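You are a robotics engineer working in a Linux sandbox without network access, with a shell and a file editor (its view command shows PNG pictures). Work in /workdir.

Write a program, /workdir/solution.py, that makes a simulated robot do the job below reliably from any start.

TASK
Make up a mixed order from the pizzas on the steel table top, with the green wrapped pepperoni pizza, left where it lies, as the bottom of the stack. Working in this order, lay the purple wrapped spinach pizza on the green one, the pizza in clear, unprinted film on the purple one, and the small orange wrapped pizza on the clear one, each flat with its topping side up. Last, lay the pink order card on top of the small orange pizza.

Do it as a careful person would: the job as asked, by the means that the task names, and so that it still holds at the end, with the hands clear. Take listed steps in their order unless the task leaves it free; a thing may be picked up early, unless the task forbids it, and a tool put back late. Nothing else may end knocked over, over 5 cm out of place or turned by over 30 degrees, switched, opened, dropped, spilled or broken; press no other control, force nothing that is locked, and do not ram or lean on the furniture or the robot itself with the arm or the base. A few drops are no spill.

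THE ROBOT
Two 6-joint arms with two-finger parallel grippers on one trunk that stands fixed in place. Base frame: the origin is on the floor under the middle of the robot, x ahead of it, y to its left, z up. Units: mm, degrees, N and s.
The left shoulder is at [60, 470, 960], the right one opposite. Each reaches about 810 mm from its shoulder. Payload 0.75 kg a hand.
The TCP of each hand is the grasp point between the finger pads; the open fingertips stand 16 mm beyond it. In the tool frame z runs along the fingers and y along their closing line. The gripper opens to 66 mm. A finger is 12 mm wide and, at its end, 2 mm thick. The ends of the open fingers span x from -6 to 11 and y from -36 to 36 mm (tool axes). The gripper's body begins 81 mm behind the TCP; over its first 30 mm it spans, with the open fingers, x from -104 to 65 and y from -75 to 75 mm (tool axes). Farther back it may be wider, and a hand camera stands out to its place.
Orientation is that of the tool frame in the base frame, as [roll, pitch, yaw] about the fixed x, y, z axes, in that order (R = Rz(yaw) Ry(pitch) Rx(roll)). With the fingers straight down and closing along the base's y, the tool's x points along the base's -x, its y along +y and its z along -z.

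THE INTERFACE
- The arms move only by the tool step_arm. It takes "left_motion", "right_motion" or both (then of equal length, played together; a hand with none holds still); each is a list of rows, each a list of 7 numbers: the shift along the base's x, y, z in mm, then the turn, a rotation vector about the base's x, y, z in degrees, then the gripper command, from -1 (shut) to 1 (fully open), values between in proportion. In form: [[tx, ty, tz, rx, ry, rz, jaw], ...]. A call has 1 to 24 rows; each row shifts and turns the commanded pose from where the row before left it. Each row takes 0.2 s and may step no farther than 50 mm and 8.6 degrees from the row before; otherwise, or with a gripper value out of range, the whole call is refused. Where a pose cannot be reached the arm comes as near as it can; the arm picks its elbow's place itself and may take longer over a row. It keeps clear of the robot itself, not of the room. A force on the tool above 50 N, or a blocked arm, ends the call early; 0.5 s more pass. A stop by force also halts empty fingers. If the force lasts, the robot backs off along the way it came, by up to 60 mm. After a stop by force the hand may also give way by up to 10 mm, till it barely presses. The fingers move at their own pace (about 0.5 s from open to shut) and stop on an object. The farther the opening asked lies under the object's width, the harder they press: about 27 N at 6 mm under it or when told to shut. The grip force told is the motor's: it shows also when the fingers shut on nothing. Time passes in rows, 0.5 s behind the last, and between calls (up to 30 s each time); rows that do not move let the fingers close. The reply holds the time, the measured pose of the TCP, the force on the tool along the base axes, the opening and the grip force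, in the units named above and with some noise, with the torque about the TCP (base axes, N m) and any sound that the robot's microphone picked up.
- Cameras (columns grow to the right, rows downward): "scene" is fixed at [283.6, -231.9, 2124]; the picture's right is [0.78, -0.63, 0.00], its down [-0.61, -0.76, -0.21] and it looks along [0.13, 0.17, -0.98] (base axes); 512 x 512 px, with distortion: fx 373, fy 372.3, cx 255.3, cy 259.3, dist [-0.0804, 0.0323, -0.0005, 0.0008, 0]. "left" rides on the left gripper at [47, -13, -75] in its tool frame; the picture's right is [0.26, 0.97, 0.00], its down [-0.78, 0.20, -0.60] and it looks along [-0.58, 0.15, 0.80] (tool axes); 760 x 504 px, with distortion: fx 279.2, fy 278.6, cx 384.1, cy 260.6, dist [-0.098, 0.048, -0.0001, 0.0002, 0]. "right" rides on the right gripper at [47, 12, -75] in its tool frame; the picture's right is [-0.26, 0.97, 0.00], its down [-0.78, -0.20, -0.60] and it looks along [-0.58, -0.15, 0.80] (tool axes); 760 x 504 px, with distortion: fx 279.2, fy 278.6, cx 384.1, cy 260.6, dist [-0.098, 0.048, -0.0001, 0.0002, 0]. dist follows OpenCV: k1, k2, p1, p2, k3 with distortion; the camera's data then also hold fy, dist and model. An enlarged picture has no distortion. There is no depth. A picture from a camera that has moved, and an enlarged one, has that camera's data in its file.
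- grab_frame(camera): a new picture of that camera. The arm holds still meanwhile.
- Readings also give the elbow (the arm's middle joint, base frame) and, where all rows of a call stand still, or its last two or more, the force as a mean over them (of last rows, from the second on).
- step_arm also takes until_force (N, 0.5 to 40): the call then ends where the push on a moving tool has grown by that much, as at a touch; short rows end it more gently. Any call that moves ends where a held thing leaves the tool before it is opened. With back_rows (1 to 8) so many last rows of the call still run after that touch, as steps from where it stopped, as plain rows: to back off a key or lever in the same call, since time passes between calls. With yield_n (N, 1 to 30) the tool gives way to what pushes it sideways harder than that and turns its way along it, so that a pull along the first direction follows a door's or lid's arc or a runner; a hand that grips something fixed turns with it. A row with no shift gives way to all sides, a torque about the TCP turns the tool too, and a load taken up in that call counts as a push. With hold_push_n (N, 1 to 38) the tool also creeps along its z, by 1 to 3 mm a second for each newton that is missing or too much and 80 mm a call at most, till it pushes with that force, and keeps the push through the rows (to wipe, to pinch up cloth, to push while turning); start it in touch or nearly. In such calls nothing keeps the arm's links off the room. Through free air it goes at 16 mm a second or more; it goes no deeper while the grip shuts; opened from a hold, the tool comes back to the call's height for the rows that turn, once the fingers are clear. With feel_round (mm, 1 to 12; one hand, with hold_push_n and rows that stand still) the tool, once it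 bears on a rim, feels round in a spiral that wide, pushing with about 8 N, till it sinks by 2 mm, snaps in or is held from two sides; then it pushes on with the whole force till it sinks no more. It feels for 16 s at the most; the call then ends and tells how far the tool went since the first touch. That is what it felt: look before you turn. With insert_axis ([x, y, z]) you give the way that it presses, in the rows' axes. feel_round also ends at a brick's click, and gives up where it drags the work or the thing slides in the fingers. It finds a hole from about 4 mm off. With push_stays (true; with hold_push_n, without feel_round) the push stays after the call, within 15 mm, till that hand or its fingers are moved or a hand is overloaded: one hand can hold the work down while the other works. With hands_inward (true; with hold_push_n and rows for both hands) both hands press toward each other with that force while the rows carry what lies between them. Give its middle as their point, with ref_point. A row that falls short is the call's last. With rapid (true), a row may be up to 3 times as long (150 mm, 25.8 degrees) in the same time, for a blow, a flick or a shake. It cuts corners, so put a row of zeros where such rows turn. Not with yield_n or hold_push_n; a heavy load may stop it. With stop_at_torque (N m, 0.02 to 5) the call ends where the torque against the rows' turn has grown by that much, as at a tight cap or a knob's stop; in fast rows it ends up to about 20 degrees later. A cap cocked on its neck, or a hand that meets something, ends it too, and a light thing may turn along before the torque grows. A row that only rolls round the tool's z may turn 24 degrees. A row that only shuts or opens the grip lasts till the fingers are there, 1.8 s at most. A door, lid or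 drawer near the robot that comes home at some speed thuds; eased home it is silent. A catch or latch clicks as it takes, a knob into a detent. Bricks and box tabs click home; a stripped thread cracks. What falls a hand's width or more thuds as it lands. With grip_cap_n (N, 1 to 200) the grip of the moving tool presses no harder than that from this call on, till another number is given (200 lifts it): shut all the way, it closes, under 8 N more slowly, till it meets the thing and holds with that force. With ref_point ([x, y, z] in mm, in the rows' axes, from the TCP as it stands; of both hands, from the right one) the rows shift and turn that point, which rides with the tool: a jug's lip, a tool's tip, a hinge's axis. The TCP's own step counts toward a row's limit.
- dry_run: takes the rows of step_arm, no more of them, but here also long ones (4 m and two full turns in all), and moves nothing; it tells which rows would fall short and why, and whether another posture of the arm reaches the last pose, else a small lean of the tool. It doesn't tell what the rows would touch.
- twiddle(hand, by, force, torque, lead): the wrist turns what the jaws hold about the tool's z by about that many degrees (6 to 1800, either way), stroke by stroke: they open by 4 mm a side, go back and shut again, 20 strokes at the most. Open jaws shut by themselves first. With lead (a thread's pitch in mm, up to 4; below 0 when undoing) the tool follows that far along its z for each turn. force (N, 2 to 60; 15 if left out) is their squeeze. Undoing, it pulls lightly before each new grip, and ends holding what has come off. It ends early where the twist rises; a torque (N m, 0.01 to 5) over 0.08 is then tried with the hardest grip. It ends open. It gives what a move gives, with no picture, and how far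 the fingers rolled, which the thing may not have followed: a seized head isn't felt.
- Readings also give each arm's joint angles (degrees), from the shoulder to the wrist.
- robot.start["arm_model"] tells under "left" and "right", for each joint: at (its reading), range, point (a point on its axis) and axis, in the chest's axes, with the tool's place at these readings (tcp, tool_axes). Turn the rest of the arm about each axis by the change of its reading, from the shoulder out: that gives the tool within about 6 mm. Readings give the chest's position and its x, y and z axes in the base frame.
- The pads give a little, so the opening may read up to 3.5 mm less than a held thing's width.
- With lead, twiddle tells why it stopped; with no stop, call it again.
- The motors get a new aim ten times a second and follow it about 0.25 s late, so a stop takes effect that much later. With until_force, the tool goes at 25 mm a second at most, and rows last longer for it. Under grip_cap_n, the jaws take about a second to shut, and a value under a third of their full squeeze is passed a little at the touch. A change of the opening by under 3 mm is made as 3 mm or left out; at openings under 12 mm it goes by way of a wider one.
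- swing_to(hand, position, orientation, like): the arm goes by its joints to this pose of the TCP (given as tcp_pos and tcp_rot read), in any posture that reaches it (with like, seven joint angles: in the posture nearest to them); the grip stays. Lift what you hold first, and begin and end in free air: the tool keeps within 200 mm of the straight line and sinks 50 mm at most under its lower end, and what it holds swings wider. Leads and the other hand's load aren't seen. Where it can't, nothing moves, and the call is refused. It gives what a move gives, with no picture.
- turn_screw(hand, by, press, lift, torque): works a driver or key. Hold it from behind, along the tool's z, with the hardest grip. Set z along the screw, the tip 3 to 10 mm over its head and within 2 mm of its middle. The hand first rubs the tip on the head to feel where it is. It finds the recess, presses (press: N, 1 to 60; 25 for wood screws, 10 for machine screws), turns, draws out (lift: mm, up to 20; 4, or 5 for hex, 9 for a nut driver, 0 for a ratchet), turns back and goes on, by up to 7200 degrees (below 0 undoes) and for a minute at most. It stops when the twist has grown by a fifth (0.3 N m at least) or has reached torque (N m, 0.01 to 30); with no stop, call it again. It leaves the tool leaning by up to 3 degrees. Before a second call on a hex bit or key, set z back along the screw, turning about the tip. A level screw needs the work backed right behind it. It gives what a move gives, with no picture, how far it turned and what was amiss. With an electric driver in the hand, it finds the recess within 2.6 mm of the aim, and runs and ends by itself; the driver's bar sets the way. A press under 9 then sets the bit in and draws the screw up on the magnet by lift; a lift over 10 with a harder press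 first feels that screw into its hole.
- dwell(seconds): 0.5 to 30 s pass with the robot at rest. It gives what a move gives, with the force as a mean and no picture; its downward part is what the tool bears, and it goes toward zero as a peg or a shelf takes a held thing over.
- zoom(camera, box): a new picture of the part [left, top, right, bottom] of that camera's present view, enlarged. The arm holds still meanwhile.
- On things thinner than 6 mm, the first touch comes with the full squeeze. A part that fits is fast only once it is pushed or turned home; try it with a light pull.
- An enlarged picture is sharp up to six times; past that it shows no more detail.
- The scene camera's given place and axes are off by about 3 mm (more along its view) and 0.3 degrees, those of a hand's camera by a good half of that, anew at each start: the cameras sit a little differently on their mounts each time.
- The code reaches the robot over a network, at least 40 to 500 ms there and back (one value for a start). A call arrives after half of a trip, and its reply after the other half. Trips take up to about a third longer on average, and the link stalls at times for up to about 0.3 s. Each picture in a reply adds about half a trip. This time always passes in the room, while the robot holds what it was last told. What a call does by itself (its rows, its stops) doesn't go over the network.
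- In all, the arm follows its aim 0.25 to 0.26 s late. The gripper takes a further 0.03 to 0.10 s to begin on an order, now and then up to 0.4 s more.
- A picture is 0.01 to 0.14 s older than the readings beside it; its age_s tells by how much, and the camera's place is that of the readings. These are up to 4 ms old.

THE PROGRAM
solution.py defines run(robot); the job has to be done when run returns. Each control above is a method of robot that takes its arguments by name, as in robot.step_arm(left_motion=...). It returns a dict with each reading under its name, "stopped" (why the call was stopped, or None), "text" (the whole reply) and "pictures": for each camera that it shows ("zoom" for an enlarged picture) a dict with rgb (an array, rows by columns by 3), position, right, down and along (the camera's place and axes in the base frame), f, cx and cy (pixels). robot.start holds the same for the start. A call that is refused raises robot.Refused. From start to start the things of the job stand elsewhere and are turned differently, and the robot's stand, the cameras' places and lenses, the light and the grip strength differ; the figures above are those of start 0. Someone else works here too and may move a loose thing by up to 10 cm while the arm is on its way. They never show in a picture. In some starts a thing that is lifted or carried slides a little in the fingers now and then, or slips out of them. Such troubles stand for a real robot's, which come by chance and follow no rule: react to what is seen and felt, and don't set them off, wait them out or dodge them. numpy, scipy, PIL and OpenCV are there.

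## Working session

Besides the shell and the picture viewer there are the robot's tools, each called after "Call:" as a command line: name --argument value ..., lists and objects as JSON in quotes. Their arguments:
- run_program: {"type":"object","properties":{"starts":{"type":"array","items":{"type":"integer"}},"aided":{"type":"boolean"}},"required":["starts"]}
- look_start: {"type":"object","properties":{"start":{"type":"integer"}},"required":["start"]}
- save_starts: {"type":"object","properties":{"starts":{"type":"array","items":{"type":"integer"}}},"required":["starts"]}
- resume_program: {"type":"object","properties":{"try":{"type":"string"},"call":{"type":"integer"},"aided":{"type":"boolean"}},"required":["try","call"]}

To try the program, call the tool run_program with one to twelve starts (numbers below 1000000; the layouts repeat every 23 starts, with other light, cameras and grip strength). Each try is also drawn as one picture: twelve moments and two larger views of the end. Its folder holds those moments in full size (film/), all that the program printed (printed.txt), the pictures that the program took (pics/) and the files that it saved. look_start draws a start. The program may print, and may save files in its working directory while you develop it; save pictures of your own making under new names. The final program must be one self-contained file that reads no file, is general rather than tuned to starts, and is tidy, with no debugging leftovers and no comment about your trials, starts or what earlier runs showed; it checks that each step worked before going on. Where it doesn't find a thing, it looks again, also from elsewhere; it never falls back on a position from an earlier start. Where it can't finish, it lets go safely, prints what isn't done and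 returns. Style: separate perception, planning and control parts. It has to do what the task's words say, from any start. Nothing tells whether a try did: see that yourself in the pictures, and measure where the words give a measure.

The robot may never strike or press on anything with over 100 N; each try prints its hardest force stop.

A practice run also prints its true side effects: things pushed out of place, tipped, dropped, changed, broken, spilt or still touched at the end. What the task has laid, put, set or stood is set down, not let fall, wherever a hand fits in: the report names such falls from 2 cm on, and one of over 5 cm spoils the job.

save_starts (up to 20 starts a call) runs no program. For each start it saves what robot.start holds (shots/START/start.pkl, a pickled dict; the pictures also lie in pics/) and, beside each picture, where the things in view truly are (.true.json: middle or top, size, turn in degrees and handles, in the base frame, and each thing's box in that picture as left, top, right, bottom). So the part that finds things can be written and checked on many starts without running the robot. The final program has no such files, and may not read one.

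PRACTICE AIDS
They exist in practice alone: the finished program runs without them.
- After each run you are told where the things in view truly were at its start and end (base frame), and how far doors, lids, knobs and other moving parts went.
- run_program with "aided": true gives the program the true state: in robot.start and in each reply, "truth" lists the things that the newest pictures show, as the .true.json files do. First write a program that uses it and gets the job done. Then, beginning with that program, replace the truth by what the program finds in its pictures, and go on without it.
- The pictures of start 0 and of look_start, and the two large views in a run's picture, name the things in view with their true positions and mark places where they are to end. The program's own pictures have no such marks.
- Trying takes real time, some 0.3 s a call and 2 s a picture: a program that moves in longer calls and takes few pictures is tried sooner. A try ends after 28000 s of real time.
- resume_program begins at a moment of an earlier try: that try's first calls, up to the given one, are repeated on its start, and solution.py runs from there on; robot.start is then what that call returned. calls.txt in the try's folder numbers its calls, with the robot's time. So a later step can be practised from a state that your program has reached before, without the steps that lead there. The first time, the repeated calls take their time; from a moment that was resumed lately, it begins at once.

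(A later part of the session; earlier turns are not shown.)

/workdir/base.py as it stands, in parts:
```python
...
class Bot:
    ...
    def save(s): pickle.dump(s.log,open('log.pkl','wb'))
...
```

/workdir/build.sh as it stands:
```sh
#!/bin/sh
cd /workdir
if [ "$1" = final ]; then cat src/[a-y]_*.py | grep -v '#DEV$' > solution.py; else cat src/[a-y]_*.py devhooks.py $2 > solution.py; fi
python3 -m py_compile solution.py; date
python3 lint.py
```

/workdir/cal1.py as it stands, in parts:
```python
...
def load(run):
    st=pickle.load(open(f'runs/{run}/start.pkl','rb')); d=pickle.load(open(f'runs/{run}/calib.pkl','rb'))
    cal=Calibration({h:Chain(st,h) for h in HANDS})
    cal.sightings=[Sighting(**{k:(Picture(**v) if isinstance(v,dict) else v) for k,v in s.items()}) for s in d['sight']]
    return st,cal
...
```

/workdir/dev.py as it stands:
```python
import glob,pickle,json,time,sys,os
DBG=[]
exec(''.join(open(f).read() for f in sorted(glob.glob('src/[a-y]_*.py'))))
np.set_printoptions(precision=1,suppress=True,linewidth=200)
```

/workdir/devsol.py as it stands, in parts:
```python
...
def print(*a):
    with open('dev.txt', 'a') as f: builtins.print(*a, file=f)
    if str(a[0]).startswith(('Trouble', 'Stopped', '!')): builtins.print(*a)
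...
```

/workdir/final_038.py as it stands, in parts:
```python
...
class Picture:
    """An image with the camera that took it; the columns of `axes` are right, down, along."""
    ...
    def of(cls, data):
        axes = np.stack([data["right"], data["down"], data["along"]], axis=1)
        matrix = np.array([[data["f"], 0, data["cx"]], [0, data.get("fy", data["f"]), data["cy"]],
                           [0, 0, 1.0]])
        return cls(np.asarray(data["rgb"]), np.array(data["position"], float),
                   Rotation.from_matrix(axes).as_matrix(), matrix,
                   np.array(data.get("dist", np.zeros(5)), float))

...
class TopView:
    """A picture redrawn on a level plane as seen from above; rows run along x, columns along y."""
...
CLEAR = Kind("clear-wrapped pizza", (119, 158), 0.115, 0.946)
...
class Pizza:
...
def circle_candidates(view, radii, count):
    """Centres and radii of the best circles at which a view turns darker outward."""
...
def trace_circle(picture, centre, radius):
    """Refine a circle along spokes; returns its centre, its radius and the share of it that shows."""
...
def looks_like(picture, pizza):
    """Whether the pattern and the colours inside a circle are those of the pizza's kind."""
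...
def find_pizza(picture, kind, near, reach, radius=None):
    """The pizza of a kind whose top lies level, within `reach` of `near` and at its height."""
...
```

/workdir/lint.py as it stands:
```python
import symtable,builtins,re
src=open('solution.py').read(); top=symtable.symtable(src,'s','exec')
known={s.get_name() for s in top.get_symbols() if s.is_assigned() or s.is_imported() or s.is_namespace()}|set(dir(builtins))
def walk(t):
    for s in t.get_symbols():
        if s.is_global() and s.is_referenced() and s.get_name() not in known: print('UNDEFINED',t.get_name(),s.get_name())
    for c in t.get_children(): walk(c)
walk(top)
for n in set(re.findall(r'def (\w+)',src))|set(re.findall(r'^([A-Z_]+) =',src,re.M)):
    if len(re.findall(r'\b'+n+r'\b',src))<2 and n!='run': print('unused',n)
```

View /workdir/pics/ends_039.png

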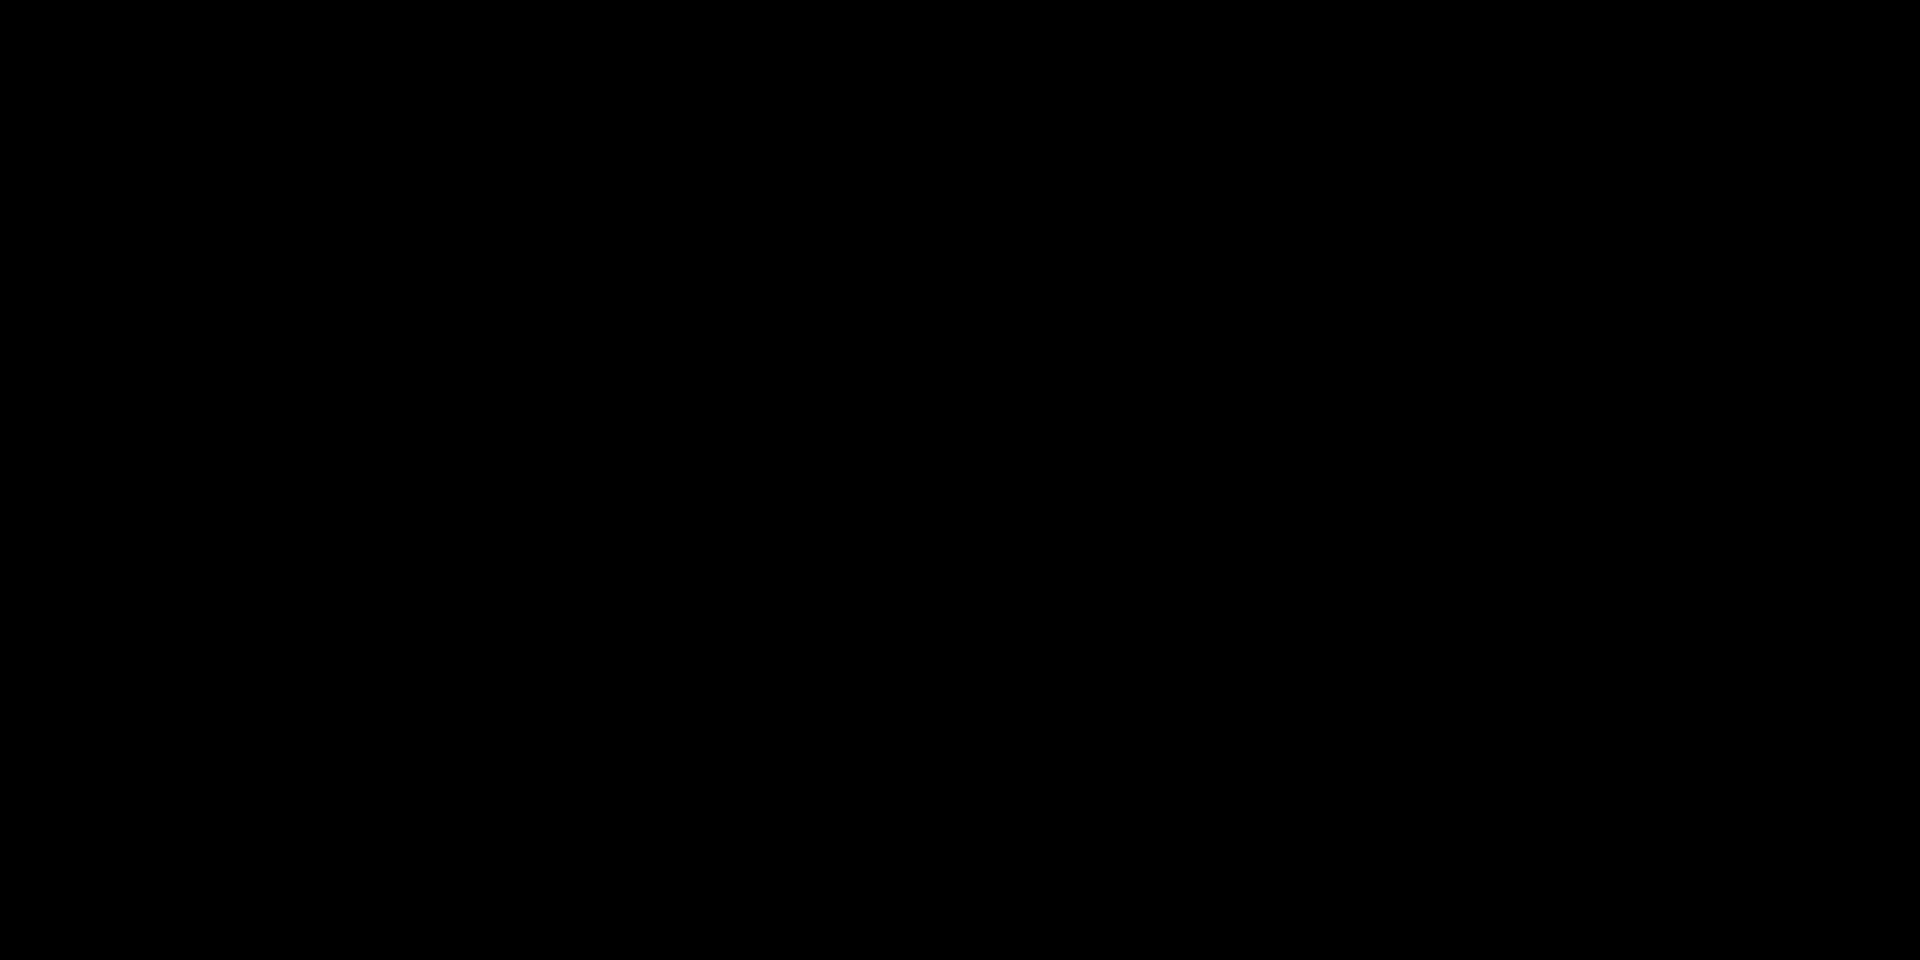

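View /workdir/runs/039_start894/film.png

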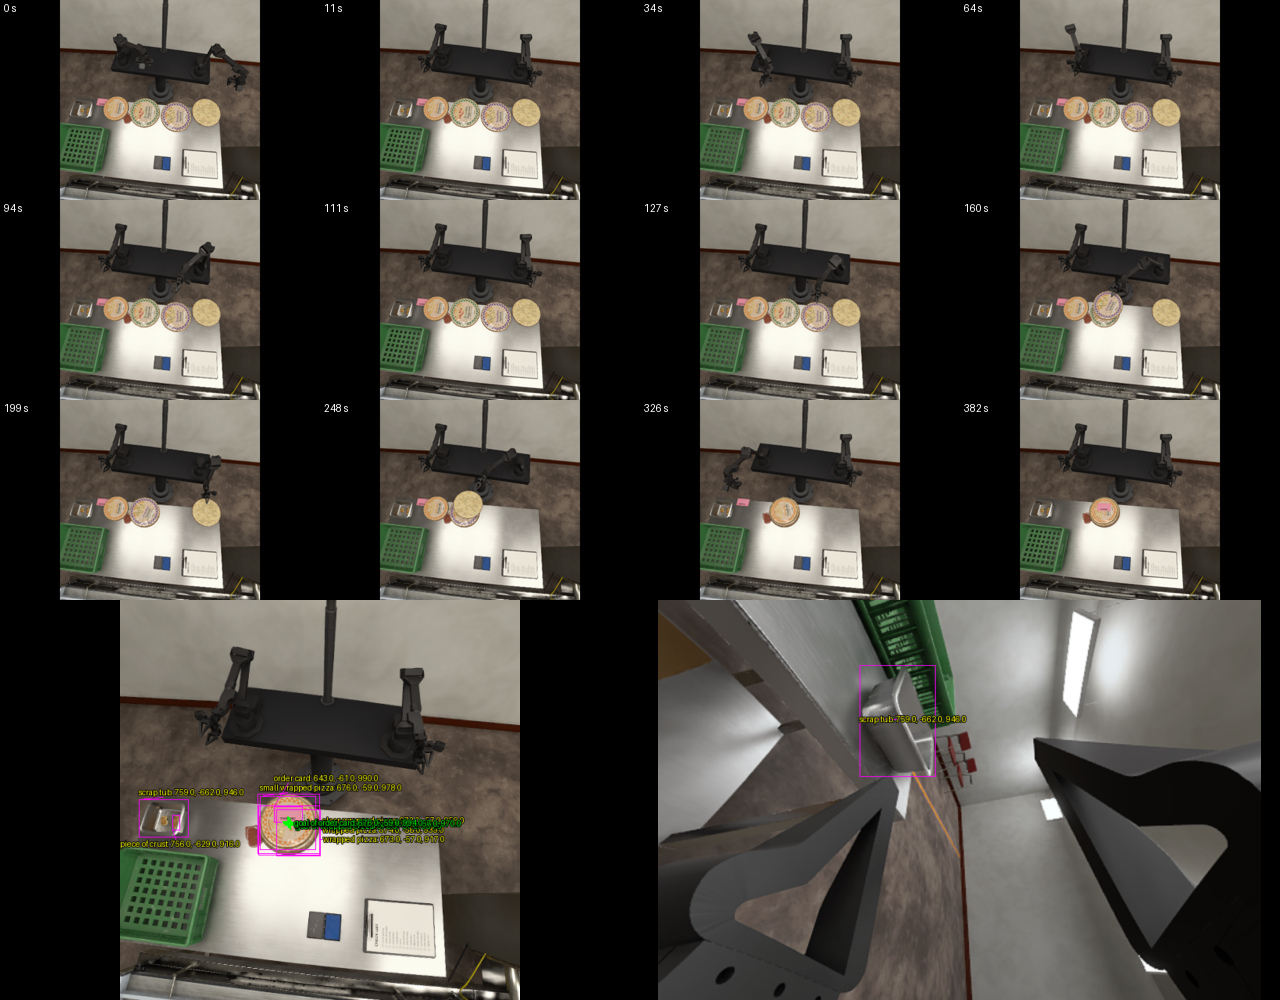

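```bash
cd /workdir && python3 - <<'E'
from PIL import Image, ImageDraw
import glob, json
ds=sorted(glob.glob('runs/03[89]_start*'),key=lambda d:int(d.split('start')[1]))
ds=[d for d in ds if glob.glob(d+'/pics/*_zoom.png')]
W=320; M=Image.new('RGB',(W*6,W*3))
for i,d in enumerate(ds):
    f=sorted(glob.glob(d+'/pics/*_zoom.png'))[-1]
    im=Image.open(f).convert('RGB').resize((W,W)); ImageDraw.Draw(im).text((4,4),d.split('start')[1],fill='yellow')
    M.paste(im,(W*(i%6),W*(i//6)))
M.save('pics/ends_039b.png'); print(len(ds))
fs=sorted(glob.glob('runs/039_start894/pics/*_zoom.png'))
z=[l.split() for l in open('runs/039_start894/calls.txt') if l.strip().endswith('zoom')]
print(len(fs),len(z))
sel=[(f,c) for f,c in zip(fs,z) if 190<float(c[1])<262]
M=Image.new('RGB',(W*6,W*3))
for i,(f,c) in enumerate(sel[:18]):
    im=Image.open(f).convert('RGB').resize((W,W)); ImageDraw.Draw(im).text((4,4),' '.join(c[:3]),fill='yellow')
    M.paste(im,(W*(i%6),W*(i//6)))
M.save('pics/slide_894.png')
E
```

```text
17
72 72
```

View /workdir/pics/ends_039b.png

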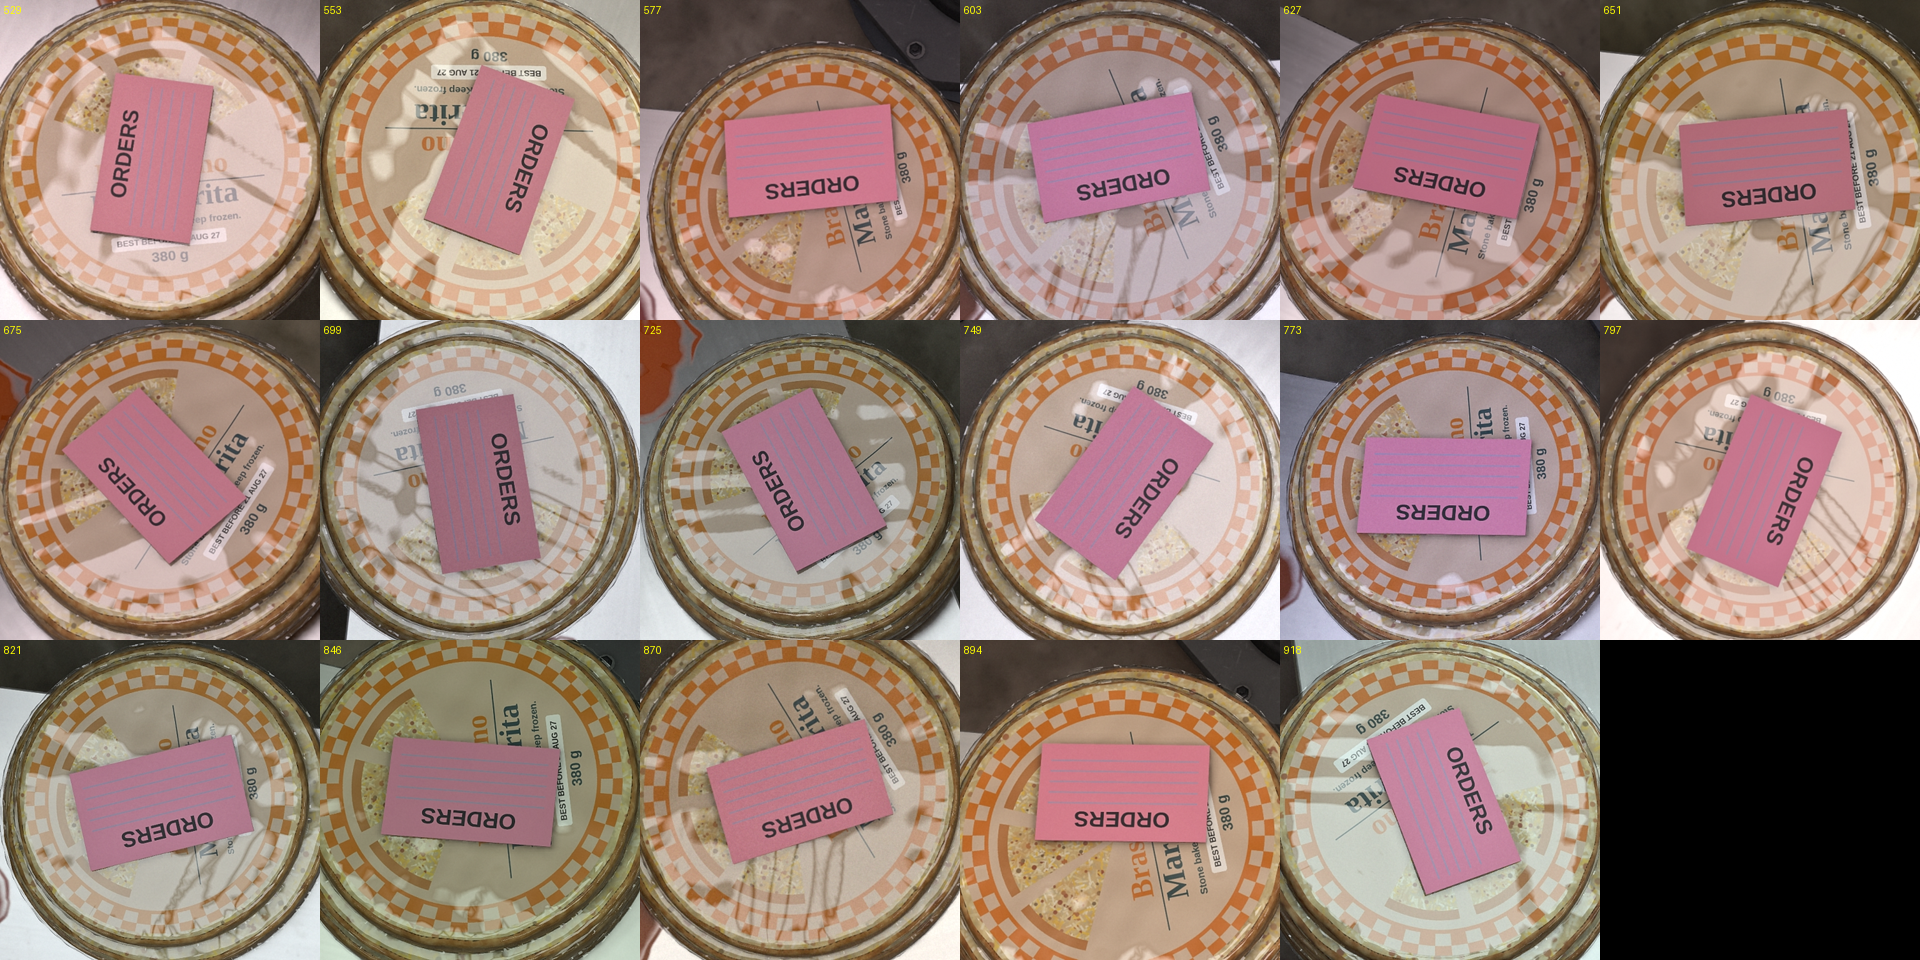

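View /workdir/pics/slide_894.png

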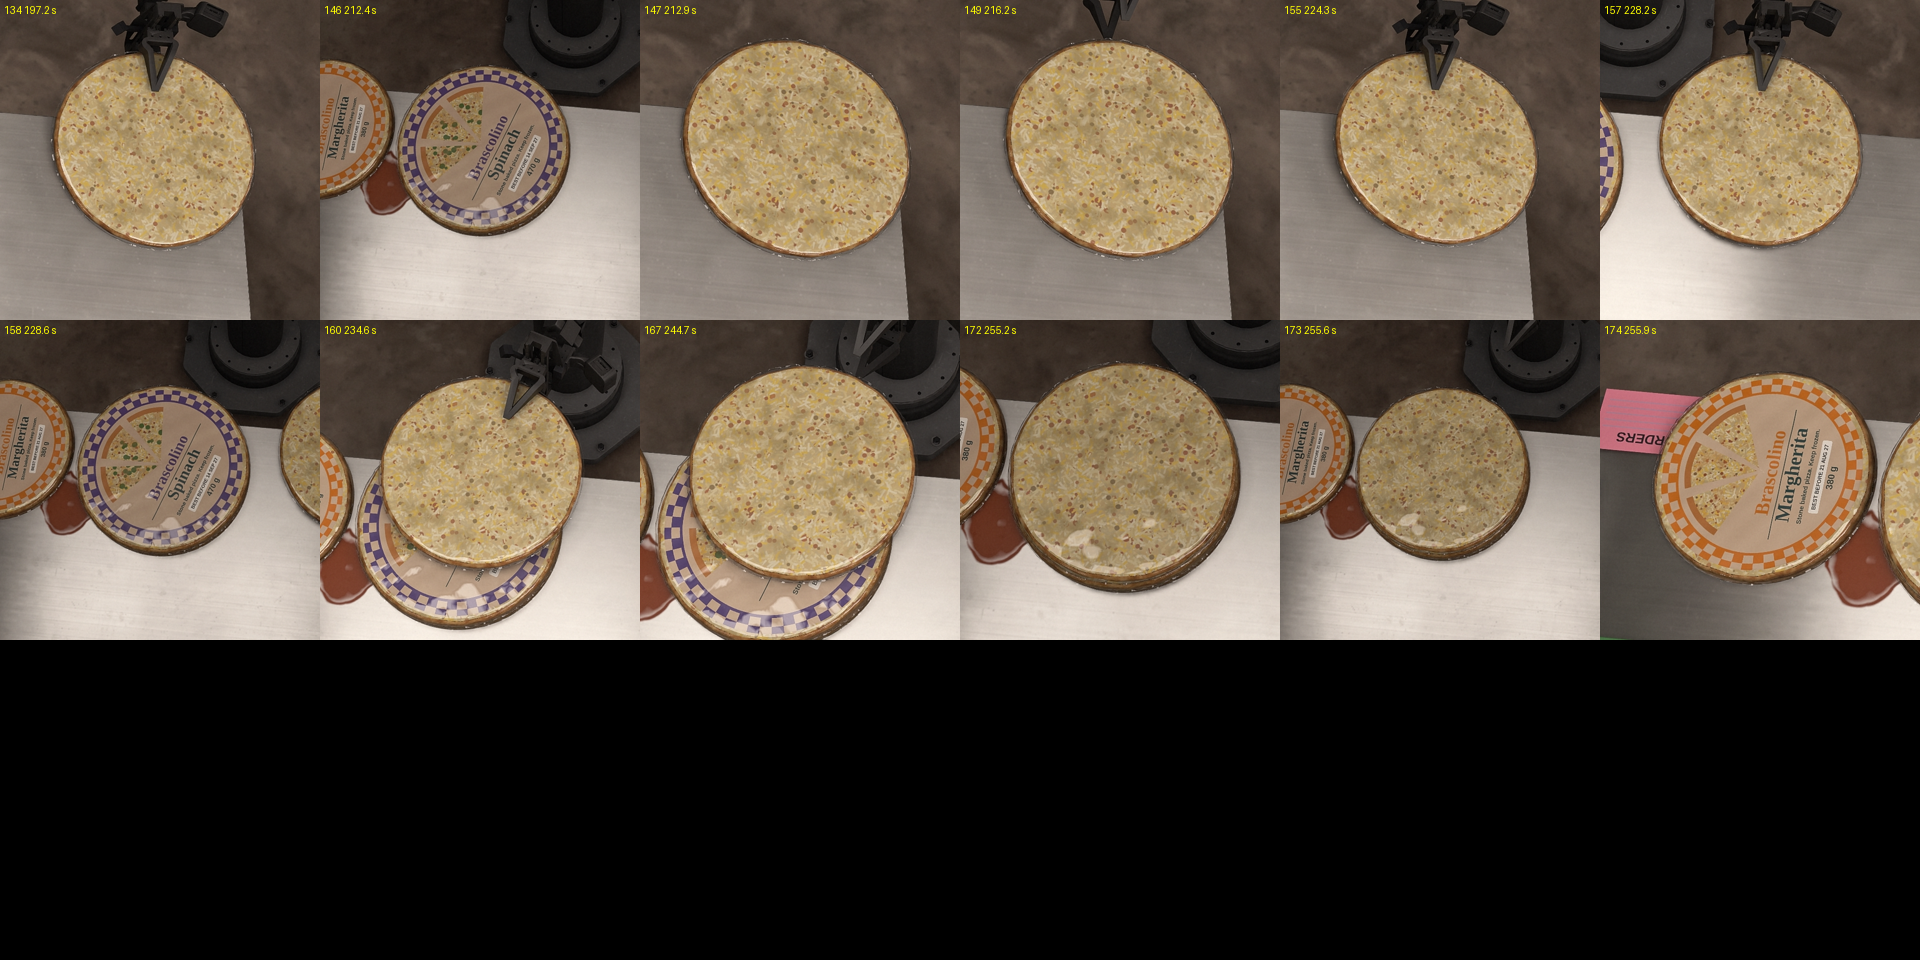

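```bash
cd /workdir && cat > solution.py <<'E'
def run(robot):
    s = robot.start
    print({k: s[k] for k in s if k.startswith('left_') and k[5:] in ('tcp_pos', 'tcp_rot', 'width', 'grip_force', 'wrist_force')}, s['time_s'])
    r = robot.grab_frame(camera='scene')
    print([t for t in r.get('truth', []) if t['name'].startswith('clear')])
    r = robot.dwell(seconds=1)
    print(r['left_width'], r['left_grip_force'])
E
```

```text
(no output)
```

Call:
resume_program --try "039_start894" --call 132 --aided true

```text
start 894: the program ran to its end; ended at 198 s after 2 calls; force stops 0; side effects: pizza line clear is still touched; picture: runs/041_start894/film.png
truly, at the start (base frame, mm): wrapped pizza middle [663.0, 253.0, 917.0], turned -176.0 degrees; wrapped pizza middle [673.0, -57.0, 917.0], turned -176.0 degrees; clear-wrapped pizza middle [572.0, 548.0, 914.0], turned -176.0 degrees; small wrapped pizza middle [680.0, -352.0, 918.0], turned -176.0 degrees; order card middle [638.0, -510.0, 908.0], turned -86.0 degrees
truly, at the end (base frame, mm): wrapped pizza middle [673.0, -57.0, 939.0], turned 165.0 degrees; wrapped pizza middle [673.0, -57.0, 917.0], turned -176.0 degrees; clear-wrapped pizza middle [572.0, 548.0, 917.0], turned -176.0 degrees; small wrapped pizza middle [680.0, -352.0, 918.0], turned -176.0 degrees; order card middle [638.0, -510.0, 908.0], turned -86.0 degrees; piece of crust middle [756.0, -629.0, 916.0]; scrap tub middle [759.0, -662.0, 946.0], turned -86.0 degrees
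{'left_tcp_pos': [485.0, 530.0, 911.2], 'left_tcp_rot': [-93.0, -2.9, -88.1], 'left_wrist_force': [-8.8, -1.5, 4.0], 'left_width': 16.8, 'left_grip_force': 32.3} 195.4
[{'name': 'clear-wrapped pizza', 'centre': [572.0, 548.0, 917.0], 'size': [293.0, 293.0, 17.0], 'yaw': -176.0, 'tilt': 1, 'foot_top_z': [906.0, 929.0]}]
16.8 31.9
```

Call:
resume_program --try "039_start894" --call 133 --aided true

```text
start 894: the program ran to its end; ended at 199 s after 2 calls; force stops 0; side effects: pizza line clear is still touched; picture: runs/042_start894/film.png
truly, at the start (base frame, mm): wrapped pizza middle [663.0, 253.0, 917.0], turned -176.0 degrees; wrapped pizza middle [673.0, -57.0, 917.0], turned -176.0 degrees; clear-wrapped pizza middle [572.0, 548.0, 914.0], turned -176.0 degrees; small wrapped pizza middle [680.0, -352.0, 918.0], turned -176.0 degrees; order card middle [638.0, -510.0, 908.0], turned -86.0 degrees
truly, at the end (base frame, mm): wrapped pizza middle [673.0, -57.0, 939.0], turned 165.0 degrees; wrapped pizza middle [673.0, -57.0, 917.0], turned -176.0 degrees; clear-wrapped pizza middle [571.0, 547.0, 930.0], turned -176.0 degrees; small wrapped pizza middle [680.0, -352.0, 918.0], turned -176.0 degrees; order card middle [638.0, -510.0, 908.0], turned -86.0 degrees; piece of crust middle [756.0, -629.0, 916.0]; scrap tub middle [759.0, -662.0, 946.0], turned -86.0 degrees
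{'left_tcp_pos': [484.5, 529.1, 920.7], 'left_tcp_rot': [-89.7, -2.5, -88.4], 'left_wrist_force': [4.8, 1.6, 2.1], 'left_width': 16.8, 'left_grip_force': 32.0} 197.0
[{'name': 'clear-wrapped pizza', 'centre': [571.0, 547.0, 930.0], 'size': [293.0, 293.0, 17.0], 'yaw': -176.0, 'tilt': 1, 'foot_top_z': [918.0, 942.0]}]
16.8 32.2
```

```bash
cd /workdir && cp final_038.py solution.py && cmp solution.py runs/039_start894/solution.py && echo restored
```

```text
restored
```

```bash
cd /workdir && sed -n 60,225p src/c_perc.py; cat runs/039_start894/printed.txt; ls runs/039_start894/pics | sed -n 1,200p | tr '\n' ' '
```

```text
    @property
    def whole(self):
        """Seen at its full size, so neither leaning nor much hidden."""
        return self.size.min() > 0.85

    @property
    def radius(self):
        return level_distance(self.corners[0], self.middle)

    def extent(self, direction):
        """How far it reaches from its middle in a direction."""
        return float(0.5 / np.max(np.abs(self.sides @ direction) / np.sum(self.sides ** 2, axis=1)))


@dataclass
class Table:
    point: np.ndarray   # on the near edge of its top
    inward: np.ndarray

    @property
    def z(self):
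        return self.point[2]

    @property
    def along(self):
        return np.cross(UP, self.inward)

    def depth(self, points):
        """How far points lie inside the near edge."""
        return (points - self.point) @ self.inward


def tint(rgb):
    """Redness and yellowness of colours, whatever their brightness."""
    red, green, blue = np.moveaxis(rgb, -1, 0)
    return np.stack([red - green, (red + green) / 2 - blue], axis=-1) / (rgb.mean(axis=-1, keepdims=True) + 10)


def slopes(view, blur, floor):
    """Which way a view gets brighter, as vectors that reach length one at clear edges."""
    grey = view.rgb.mean(axis=2)
    slope = np.dstack([ndimage.gaussian_filter(grey, blur, order=order) for order in ((1, 0), (0, 1))])
    return slope * (view.valid / (np.linalg.norm(slope, axis=2) + floor))[..., None]


def circle_candidates(view, radii, count):
    """Centres and radii of the best circles at which a view turns darker outward."""
    slope = slopes(view, 0.8, 3.0)
    half = int(max(radii) / view.scale) + 2
    offsets = np.moveaxis(np.indices((2 * half + 1,) * 2), 0, -1) - half
    distance = np.maximum(np.linalg.norm(offsets, axis=2), 1)
    scores = []
    for radius in radii:
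        ring = np.clip(1 - np.abs(distance - radius / view.scale), 0, 1)
        kernel = offsets * (ring / ring.sum() / distance)[..., None]
        scores.append(signal.fftconvolve(slope, kernel, mode="same", axes=(0, 1)).sum(axis=2))
    best, which = np.max(scores, axis=0), np.argmax(scores, axis=0)
    cells = np.argwhere((best == ndimage.maximum_filter(best, 7)) & (best > 0.2))
    cells = sorted(map(tuple, cells), key=lambda cell: -best[cell])[:count]
    return [(view.point(cell), radii[which[cell]]) for cell in cells]


def trace_circle(picture, centre, radius):
    """Refine a circle along spokes; returns its centre, its radius and the share of it that shows."""
    for window in (5.0, 3.0):
        steps = radius + np.arange(-window - 2, window + 2, 0.25)
        grey = picture.sample(centre + SPOKES[:, None] * steps[:, None])[0].mean(axis=2)
        fall = -ndimage.gaussian_filter1d(grey, 3, axis=1, order=1)[:, 8:-8] * 4
        clear = fall.max(axis=1) > 2
        if clear.sum() < 20:
            return centre, radius, 0.0
        rim = (centre + SPOKES * steps[8:-8][fall.argmax(axis=1), None])[clear, :2]
        fit = least_squares(lambda c: np.linalg.norm(rim - c[:2], axis=1) - c[2],
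                            np.r_[centre[:2], radius], loss="cauchy", f_scale=0.7)
        centre, radius = at_height(fit.x, centre[2]), fit.x[2]
    return centre, radius, np.sum(np.abs(fit.fun) < 1.8) / len(SPOKES)


def chequered(picture, centre, radius):
    """How clearly a label's two rows of squares run round outside a circle, from 0 to about 1."""
    rows = picture.sample(centre + SPOKES[:, None] * radius * np.array([[1.075], [1.165]]))[0].mean(axis=2)
    wave = rows[:, 0] - rows[:, 1]
    wave = np.tanh((wave - ndimage.gaussian_filter1d(wave, 4, mode="wrap")) / 8)
    return 2 * np.abs(np.fft.rfft(wave))[22:36].max() / len(wave)


def looks_like(picture, pizza):
    """Whether the pattern and the colours inside a circle are those of the pizza's kind."""
    def band(inner, outer):
        shares = np.linspace(inner, outer, 8)[:, None]
        return tint(picture.sample(pizza.top + SPOKES[:, None] * shares * pizza.radius)[0])

    def pattern(circle):
        DBG.append(round(float(chequered(picture, pizza.top, pizza.radius * circle)),2))  #DEV
        return chequered(picture, pizza.top, pizza.radius * circle)

    if pizza.kind.hue is None:
        yellow = np.median(band(0.2, 0.9)[..., 1]) - np.percentile(band(1.1, 1.4)[..., 1], 30)
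        return yellow > 0.03 and max(pattern(GREEN.circle), pattern(pizza.kind.circle)) < 0.55
    contrast = band(0.765, 0.89).mean(axis=(0, 1)) - band(0.71, 0.735).mean(axis=(0, 1))
    return (contrast @ heading(pizza.kind.hue)[:2] > max(0.025, 0.8 * np.linalg.norm(contrast))
            and pattern(pizza.kind.circle) > 0.35)


def find_pizza(picture, kind, near, reach, radius=None):
    """The pizza of a kind whose top lies level, within `reach` of `near` and at its height."""
    radii = np.arange(*kind.radii, 3.0) if radius is None else radius * np.array([0.97, 0.985, 1, 1.015, 1.03])
    view = TopView(picture, near, np.add(reach, radii[-1]), 2.5)
    best, best_share = None, 0.45
    for centre, size in circle_candidates(view, radii * kind.circle, 12):
        centre, size, share = trace_circle(picture, centre, size)
        pizza = Pizza(kind, centre, size / kind.circle)
        if share > best_share and looks_like(picture, pizza):
            best, best_share = pizza, share
    DBG.append(('share', round(float(best_share),2)))  #DEV
    return best


def edge_contrast(picture, table, spots, gap):
    """How much brighter it is just inside a line than just outside, at those spots on it that aren't reddish."""
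    colours, valid = picture.sample(spots[:, None] + table.inward * np.array([[gap], [-gap]]))
    grey = colours.mean(axis=2) + 10
    redness = tint(colours)[..., 0].max(axis=1) - tint(picture.rgb[::8, ::8].mean(axis=(0, 1)))[0]
    return np.log(grey[:, 0] / grey[:, 1]) * valid.all(axis=1) * (redness < 0.15)


def bare_spots(table, pizzas, step):
    """Spots of a line in the gaps of the row of pizzas."""
    ends = [(pizza.top - table.point) @ table.along for pizza in pizzas]
    spots = table.point + table.along * np.arange(min(ends), max(ends), step)[:, None]
    for pizza in pizzas:
        spots = spots[np.linalg.norm((spots - pizza.top)[:, :2], axis=1) > pizza.radius + 12]
    return spots


def find_table(picture, pizzas, z):
    """The table's near edge: going outward, the first long line at which bright turns dark."""
    row = at_height(np.mean([pizza.top for pizza in pizzas], axis=0), z)

    def score(line):
        spots = bare_spots(line, pizzas, 5)
        return np.tanh(edge_contrast(picture, line, spots, 3)).sum() / (len(spots) + 10) if len(spots) else 0

    lines = [[Table(row - heading(yaw) * back, heading(yaw)) for back in np.arange(20, 200, 2.0)]
             for yaw in np.arange(-14, 14.1, 0.4)]
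    scores, parallels = max((([score(line) for line in parallels], parallels) for parallels in lines),
                            key=lambda scored: max(scored[0]))
    found = signal.find_peaks(scores, height=max(0.08, 0.65 * max(scores)), distance=10)[0]
    DBG.append([(int(i*2+20),round(float(scores[i]),2)) for i in signal.find_peaks(scores,height=.05,distance=10)[0]])  #DEV
    return parallels[found[0]] if len(found) else None


def trace_table(pictures, table, pizzas):
    """Refine the table's edge in enlarged pictures."""
    spots, shifts, found = bare_spots(table, pizzas, 2), np.arange(-10, 10.1, 0.25), []
    for picture in pictures:
        contrast = np.array([edge_contrast(picture, table, spots + table.inward * shift, 0.8)
                             * picture.sample((spots + table.inward * shift)[None])[0][0].mean(axis=1)
                             for shift in shifts])
        clear = contrast.max(axis=0) > 12
        found += zip((spots[clear] - table.point) @ table.along, shifts[contrast.argmax(axis=0)][clear])
    if len(found) < 20:
        return table
    along, across = np.transpose(found)
    skew, shift = least_squares(lambda line: np.polyval(line, along) - across,
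Done: find the pizzas and the table.
Done: lay the purple pizza on the green pizza.
Trouble: the clear-wrapped pizza has slid in the fingers
Done: lay the clear-wrapped pizza on the purple pizza.
Done: lay the orange pizza on the clear-wrapped pizza.
Done: lay the order card on the orange pizza.
000_left.json 000_left.png 000_right.json 000_right.png 000_scene.json 000_scene.png 006_scene.json 006_scene.png 007_zoom.json 007_zoom.png 008_scene.json 008_scene.png 009_zoom.json 009_zoom.png 010_scene.json 010_scene.png 011_zoom.json 011_zoom.png 012_scene.json 012_scene.png 013_zoom.json 013_zoom.png 014_scene.json 014_scene.png 015_zoom.json 015_zoom.png 016_zoom.json 016_zoom.png 017_zoom.json 017_zoom.png 018_zoom.json 018_zoom.png 021_zoom.json 021_zoom.png 022_right.json 022_right.png 027_zoom.json 027_zoom.png 028_right.json 028_right.png 033_zoom.json 033_zoom.png 034_right.json 034_right.png 039_zoom.json 039_zoom.png 040_right.json 040_right.png 045_zoom.json 045_zoom.png 046_right.json 046_right.png 049_zoom.json 049_zoom.png 050_right.json 050_right.png 055_zoom.json 055_zoom.png 056_left.json 056_left.png 059_zoom.json 059_zoom.png 060_left.json 060_left.png 063_zoom.json 063_zoom.png 064_left.json 064_left.png 069_zoom.json 069_zoom.png 070_left.json 070_left.png 074_zoom.json 074_zoom.png 075_left.json 075_left.png 078_zoom.json 078_zoom.png 079_left.json 079_left.png 083_scene.json 083_scene.png 084_zoom.json 084_zoom.png 085_scene.json 085_scene.png 086_zoom.json 086_zoom.png 087_scene.json 087_scene.png 088_zoom.json 088_zoom.png 089_scene.json 089_scene.png 090_zoom.json 090_zoom.png 091_scene.json 091_scene.png 092_zoom.json 092_zoom.png 093_zoom.json 093_zoom.png 094_zoom.json 094_zoom.png 095_zoom.json 095_zoom.png 096_scene.json 096_scene.png 097_zoom.json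 097_zoom.png 098_zoom.json 098_zoom.png 099_zoom.json 099_zoom.png 101_zoom.json 101_zoom.png 114_zoom.json 114_zoom.png 115_zoom.json 115_zoom.png 117_zoom.json 117_zoom.png 125_zoom.json 125_zoom.png 126_zoom.json 126_zoom.png 128_zoom.json 128_zoom.png 136_zoom.json 136_zoom.png 142_zoom.json 142_zoom.png 143_zoom.json 143_zoom.png 145_zoom.json 145_zoom.png 150_zoom.json 150_zoom.png 156_zoom.json 156_zoom.png 170_zoom.json 170_zoom.png 171_zoom.json 171_zoom.png 173_zoom.json 173_zoom.png 180_zoom.json 180_zoom.png 182_zoom.json 182_zoom.png 183_zoom.json 183_zoom.png 186_zoom.json 186_zoom.png 193_zoom.json 193_zoom.png 199_zoom.json 199_zoom.png 200_zoom.json 200_zoom.png 201_zoom.json 201_zoom.png 206_zoom.json 206_zoom.png 218_zoom.json 218_zoom.png 219_zoom.json 219_zoom.png 221_zoom.json 221_zoom.png 227_zoom.json 227_zoom.png 229_zoom.json 229_zoom.png 231_zoom.json 231_zoom.png 239_zoom.json 239_zoom.png 244_zoom.json 244_zoom.png 245_zoom.json 245_zoom.png 246_zoom.json 246_zoom.png 257_zoom.json 257_zoom.png 258_zoom.json 258_zoom.png 262_zoom.json 262_zoom.png 266_zoom.json 266_zoom.png 274_zoom.json 274_zoom.png 277_scene.json 277_scene.png 278_zoom.json 278_zoom.png 
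```

```bash
cd /workdir && sed -n 1,164p src/b_geom.py | sed -n '/class Picture/,/class Chain/p'; cat t3.py
```

```text
class Picture:
    """An image with the camera that took it; the columns of `axes` are right, down, along."""
    rgb: np.ndarray
    position: np.ndarray
    axes: np.ndarray
    matrix: np.ndarray
    dist: np.ndarray

    @classmethod
    def of(cls, data):
        axes = np.stack([data["right"], data["down"], data["along"]], axis=1)
        matrix = np.array([[data["f"], 0, data["cx"]], [0, data.get("fy", data["f"]), data["cy"]],
                           [0, 0, 1.0]])
        return cls(np.asarray(data["rgb"]), np.array(data["position"], float),
                   Rotation.from_matrix(axes).as_matrix(), matrix,
                   np.array(data.get("dist", np.zeros(5)), float))

    def moved(self, change):
        """The same picture with its camera shifted by change[:3] and turned by change[3:]."""
        return replace(self, position=self.position + change[:3], axes=turn(change[3:]) @ self.axes)

    def project(self, points):
        local = (points - self.position) @ self.axes
        depth = np.maximum(local[..., 2], 1.0)
        x, y = local[..., 0] / depth, local[..., 1] / depth
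        k1, k2, p1, p2, k3 = self.dist
        r2 = np.minimum(x * x + y * y, 9.0)
        gain = 1 + r2 * (k1 + r2 * (k2 + r2 * k3))
        u = x * gain + 2 * p1 * x * y + p2 * (r2 + 2 * x * x)
        v = y * gain + 2 * p2 * x * y + p1 * (r2 + 2 * y * y)
        return np.stack([u, v], axis=-1) * self.matrix.diagonal()[:2] + self.matrix[:2, 2]

    def rays(self, pixels):
        """Viewing directions of pixels, in the camera's axes."""
        flat = cv2.undistortPointsIter(np.asarray(pixels, float).reshape(-1, 1, 2), self.matrix,
                                       self.dist, None, None, (cv2.TERM_CRITERIA_COUNT, 30, 0))
        return np.c_[flat[:, 0], np.ones(len(flat))]

    def cast(self, rays, z):
        """Where rays, given in the camera's axes, meet the level plane at height z."""
        along = rays @ self.axes.T
        return self.position + along * ((z - self.position[2]) / along[..., 2])[..., None]

    def slide(self, point, z):
        """The point at height z that is seen in the same place as `point`."""
        return self.cast((point - self.position) @ self.axes, z)

    def sample(self, points):
        """Colours at a 2-D array of points, and which of the points are in view."""
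        pixels = self.project(points).astype(np.float32)
        colours = cv2.remap(self.rgb.astype(np.float32), pixels[..., 0], pixels[..., 1],
                            cv2.INTER_LINEAR, borderMode=cv2.BORDER_REPLICATE)
        return colours, np.all((pixels >= 0) & (pixels <= np.array(self.rgb.shape[1::-1]) - 1), axis=-1)


class TopView:
    """A picture redrawn on a level plane as seen from above; rows run along x, columns along y."""

    def __init__(self, picture, centre, reach, scale):
        half = np.round(np.broadcast_to(reach, 2) / scale).astype(int)
        self.scale = scale
        self.corner = np.asarray(centre, float) - np.r_[half * scale, 0]
        self.points = self.point(np.moveaxis(np.indices(2 * half + 1), 0, -1))
        self.rgb, self.valid = picture.sample(self.points)

    def point(self, cells):
        cells = np.asarray(cells, float)
        return self.corner + np.concatenate([cells * self.scale, cells[..., :1] * 0], axis=-1)

    def distance_from(self, point):
        return np.hypot(self.points[..., 0] - point[0], self.points[..., 1] - point[1])


class Chain:
exec(open('dev.py').read())
import sys
for s,dx,dy in eval(sys.argv[1]):
    st=pickle.load(open(f'shots/{s}/start.pkl','rb')); T=json.load(open(f'shots/{s}/pics/000_scene.true.json'))['things']
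    for t in T: t['centre']=np.array(t['centre'])+[dx,dy,0]
    cal=Calibration({h:Chain(st,h) for h in HANDS}); Rr={h:Reach(h,cal) for h in HANDS}
    P={k:Pizza(k,at_height(t['centre'],t['foot_top_z'][1]),t['size'][0]/2) for k,t in zip((PURPLE,GREEN,CLEAR,ORANGE),T)}
    n=heading(T[4]['yaw']+90); tb=Table(at_height(T[4]['centre']-n*30,T[0]['foot_top_z'][0]),n); W=World(tb,P)
    Q={h:rest_posture(Rr[h],tb) for h in HANDS}; o=f'{s} {dx} {dy}:'; t0=time.time()
    def app(moves,tag):
        global o
        for i,m in enumerate(moves):
            r=Rr[m.hand].route(Q[m.hand],m.poses,W)
            if r:
                p=Rr[m.hand].path(Q[m.hand],r[0],margin=0); assert p is not None,tag
                q=p[-1] if r[1] is None else r[1]
                Q[m.hand]=Rr[m.hand].path(q,m.poses)[-1]; o+=f" {tag}{m.hand[0]}{i}{'S' if r[1] is not None else ''}"; return m
        o+=f' {tag}:NONE'
    for h in HANDS:
        for place,side,pitch,roll in CALIBRATION_VIEWS:
            app(view_moves(Rr[h],sorted(P.values(),key=lambda p:-SIDE[h]*p.top[1])[place].top,side,pitch,roll),'v')
        app([Move(h,[Rr[h].pose(rest_posture(Rr[h],tb))])],'rest')
    for b,k in zip(STACK_ORDER,STACK_ORDER[1:]):
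        h='right' if k is ORANGE else 'left'; p=P[k]; p.top=p.top-n*max(0,tb.depth(p.top)-(1-GRIP_SHARE)*p.radius+9)
        m=app(grip_moves(h,W,p,GRIP_SHARE*p.radius,12,7),'| g')
        if not m: print(o); continue
        for i,m2 in enumerate(lay_moves(h,W,m.poses[1].shifted(UP*18),Hold(p,m.poses[1]),P[b])):
            pa=Rr[h].path(Q[h],m2.poses)
            if pa: break
        if not pa: print(o,'FAIL',k.name,Q[h],[(x.tip,round(yaw_of(x.ahead))) for x in m2.poses]); continue
        d=m2.poses[-1]; o+=f' lay{i} {yaw_of(d.ahead):.0f}'; p.top=at_height(d.tip+d.ahead*(p.radius-m.depth),P[b].top[2]+p.thickness)
        Q[h]=Rr[h].path(pa[-1],[d.shifted(-d.ahead*70)])[-1]
        app(push_moves([Rr[h]],W,p,P[b].top),'push'); p.top=at_height(P[b].top,p.top[2])
    app([Move(h,[Rr[h].pose(rest_posture(Rr[h],tb))])],'rest')
    c=Card(np.array([T[4]['centre']+n*38*a+tb.along*63*b for a,b in((1,1),(1,-1),(-1,-1),(-1,1))]))
    app(drag_moves([Rr[h]],W,[c.middle],-n*12),'| drag'); c.corners-=n*12
    m=app(grip_moves(h,W,c,16,2,3.5),'g')
    if not m: print(o); continue
    for i,m2 in enumerate(card_moves(Rr[h],m.poses[1],c,P[ORANGE])):
        pa=Rr[h].path(Q[h],m2.poses)
        if pa: break
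    print(o,'card',i,pa and pa[-1].round(),'%.0fs'%(time.time()-t0))
```

```bash
cd /workdir && cat > t4.py <<'E'
import json, sys, numpy as np
from PIL import Image
exec(open(sys.argv[1]).read())
np.set_printoptions(precision=1, suppress=True)
def pic(f):
    d=json.load(open(f+'.json')); d['rgb']=np.array(Image.open(f+'.png').convert('RGB')); return Picture.of(d)
for n,z in (('143',923),('145',923),('150',923),('156',938),('171',923),('180',938)):
    p=pic(f'runs/039_start894/pics/{n}_zoom')
    for near in ([572,548,z],[571,547,z+1.],[574,545,z-3.]):
        q=find_pizza(p,CLEAR,np.array(near,float),70,146.5)
        print(n,q and (q.top,round(q.radius,1)))
p=pic('runs/039_start894/pics/156_zoom')
radii=146.5*np.array([0.97,0.985,1,1.015,1.03])
for c,s in circle_candidates(TopView(p,np.array([572,548,938.]),70+radii[-1],2.5),radii*CLEAR.circle,12):
    c2,s2,sh=trace_circle(p,c,s); print(c,c2,round(s2/CLEAR.circle,1),round(sh,2),looks_like(p,Pizza(CLEAR,c2,s2/CLEAR.circle)))
E
python3 t4.py final_038.py
```

```text
143 None
143 None
143 None
145 (array([563.1, 544.1, 923. ]), np.float64(147.7))
145 (array([563.4, 543.8, 924. ]), np.float64(147.5))
145 (array([562. , 545.2, 920. ]), np.float64(148.1))
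150 (array([563.1, 544.1, 923. ]), np.float64(147.7))
150 (array([563.4, 543.8, 924. ]), np.float64(147.5))
150 (array([562. , 545.2, 920. ]), np.float64(148.1))
156 (array([562.9, 541.3, 938. ]), np.float64(149.4))
156 (array([563.3, 540.9, 939. ]), np.float64(149.2))
156 (array([561.8, 542.2, 935. ]), np.float64(149.8))
171 (array([563.3, 541.8, 923. ]), np.float64(147.6))
171 (array([563.6, 541.4, 924. ]), np.float64(147.5))
171 (array([562.3, 542.8, 920. ]), np.float64(148.0))
180 (array([564.9, 540.8, 938. ]), np.float64(147.4))
180 (array([565.2, 540.5, 939. ]), np.float64(147.3))
180 (array([563.8, 541.9, 935. ]), np.float64(147.8))
[564.5 540.5 938. ] [562.9 541.3 938. ] 149.4 0.71 True
[522. 543. 938.] [520.6 541.8 938. ] 146.6 0.34 True
```

```bash
cd /workdir && ./build.sh dev
```

```text
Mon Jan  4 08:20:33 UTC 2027
```

Call:
run_program --starts '[894]' --aided true

```text
start 894: the program ran to its end; ended at 368 s after 286 calls; force stops 0; side effects: none; picture: runs/043_start894/film.png
truly, at the start (base frame, mm): wrapped pizza middle [663.0, 253.0, 917.0], turned -176.0 degrees; wrapped pizza middle [673.0, -57.0, 917.0], turned -176.0 degrees; clear-wrapped pizza middle [572.0, 548.0, 914.0], turned -176.0 degrees; small wrapped pizza middle [680.0, -352.0, 918.0], turned -176.0 degrees; order card middle [638.0, -510.0, 908.0], turned -86.0 degrees
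truly, at the end (base frame, mm): wrapped pizza middle [674.0, -59.0, 939.0], turned 164.0 degrees; wrapped pizza middle [673.0, -57.0, 917.0], turned -176.0 degrees; clear-wrapped pizza middle [670.0, -61.0, 959.0], turned 164.0 degrees; small wrapped pizza middle [670.0, -62.0, 978.0], turned -156.0 degrees; order card middle [657.0, -63.0, 990.0], turned -81.0 degrees; piece of crust middle [756.0, -629.0, 916.0]; scrap tub middle [759.0, -662.0, 946.0], turned -86.0 degrees
```

```bash
cd /workdir && cp final_038.py solution.py; d=$(ls -d runs/*_start894 | tail -1); echo $d; n=$(grep -n '^== pizza clear' $d/dev.txt | head -1 | cut -d: -f1); sed -n "$((n-2)),$((n+22))p" $d/dev.txt | cut -c1-240
```

```text
runs/043_start894
seen purple pizza [671.7 -57.  938.9] R 150.4 (1.0,) ('err', [-0.3, 1.0, -0.1], 150.5, 'tilt', 0)
seen clear-wrapped pizza [570.3 549.1 914.1] R 147.4 (0.93,) ('err', [-1.7, 1.1, 0.1], 146.5, 'tilt', 0)
== pizza clear-wrapped pizza off 614 overhang 107
  192 l T [411. 537. 926.] err [ 1.7 -2.2  2.4] q [-18  19 161 -17 -88  94] w 65.6 
seen clear-wrapped pizza [570.3 549.1 914.2] R 147.4 (0.93,) ('err', [-1.7, 1.1, 0.2], 146.5, 'tilt', 0)
  195 l F [490. 543. 926.] err [ 1.5 -0.3  1.6] q [-14  23 145 -12 -77  96] w 65.6 
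gripped depth 66 width 16.8 of 16.9 force 31.5 [491.5 542.1 922.2] [('clear', [572.0, 548.0, 917.0], -176.0, 1)]
  200 l F [490. 543. 934.] err [ 0.1  1.9 -3.2] q [-14  23 146 -12 -79  96] w 16.8 
seen clear-wrapped pizza [569.7 551.7 930. ] R 146.5 (0.86,) ('err', [-0.3, -0.3, 3.0], 146.5, 'tilt', 1)
held: width 16.8 -> 16.8 [0.6 0.  1.1]
  205 l T [510. 272. 934.] err [-0.3  1.9 -2.5] q [ 42  30 126  45 -73  76] w 16.8 
seen clear-wrapped pizza [588.8 280.2 930.7] R 146.4 (0.94,) ('err', [-0.2, 1.2, 0.7], 146.5, 'tilt', 1)
held: width 16.8 -> 16.8 [-0.3 -0.  -1. ]
seen purple pizza [671.7 -57.  938.9] R 150.4 (1.0,) ('err', [-0.3, 1.0, -0.1], 150.5, 'tilt', 0)
  212 l T [518. -16. 986.] err [ 1.   0.8 -2. ] q [ 60  44  80  55 -52  49] w 17.2 
seen clear-wrapped pizza [597.2 -33.5 983.3] R 147.5 (0.78,) ('err', [2.2, 4.5, 9.3], 146.5, 'tilt', 3)
held: width 16.8 -> 17.2 [-2.2  0.   0.6]
  216 l F [517. -20. 959.] err [-0.5  0.5  3. ] q [ 60  46  79  56 -52  49] w 16.8 
down [516.9 -19.4 962.4] [('wrapp', [672.0, -58.0, 939.0], 164.0, 0), ('wrapp', [673.0, -57.0, 917.0], -176.0, 0), ('clear', [592.0, -43.0, 959.0], 165.0, 0)]
  223 l F [435.   3. 959.] err [ 0.8  0.4 -0.1] q [ 68  38  96  58 -62  55] w 65.6 
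seen clear-wrapped pizza [592.  -41.  958.4] R 146.4 (0.88,) ('err', [0.0, 2.0, -0.6], 146.5, 'tilt', 0)
== pizza clear-wrapped pizza off 81 overhang 131
  226 l T [430.  -9. 958.] err [0.2 1.6 2.3] q [ 70  36  89  76 -56  40] w 0.0 
  231 l F [527. -28. 958.] err [-0.3  0.7 -0.3] q [ 61  47  69  78 -46  30] w 0.0 
  234 l T [430.  -9. 958.] err [-0.4  1.4 -0. ] q [ 70  36  89  77 -56  39] w 0.0 
```

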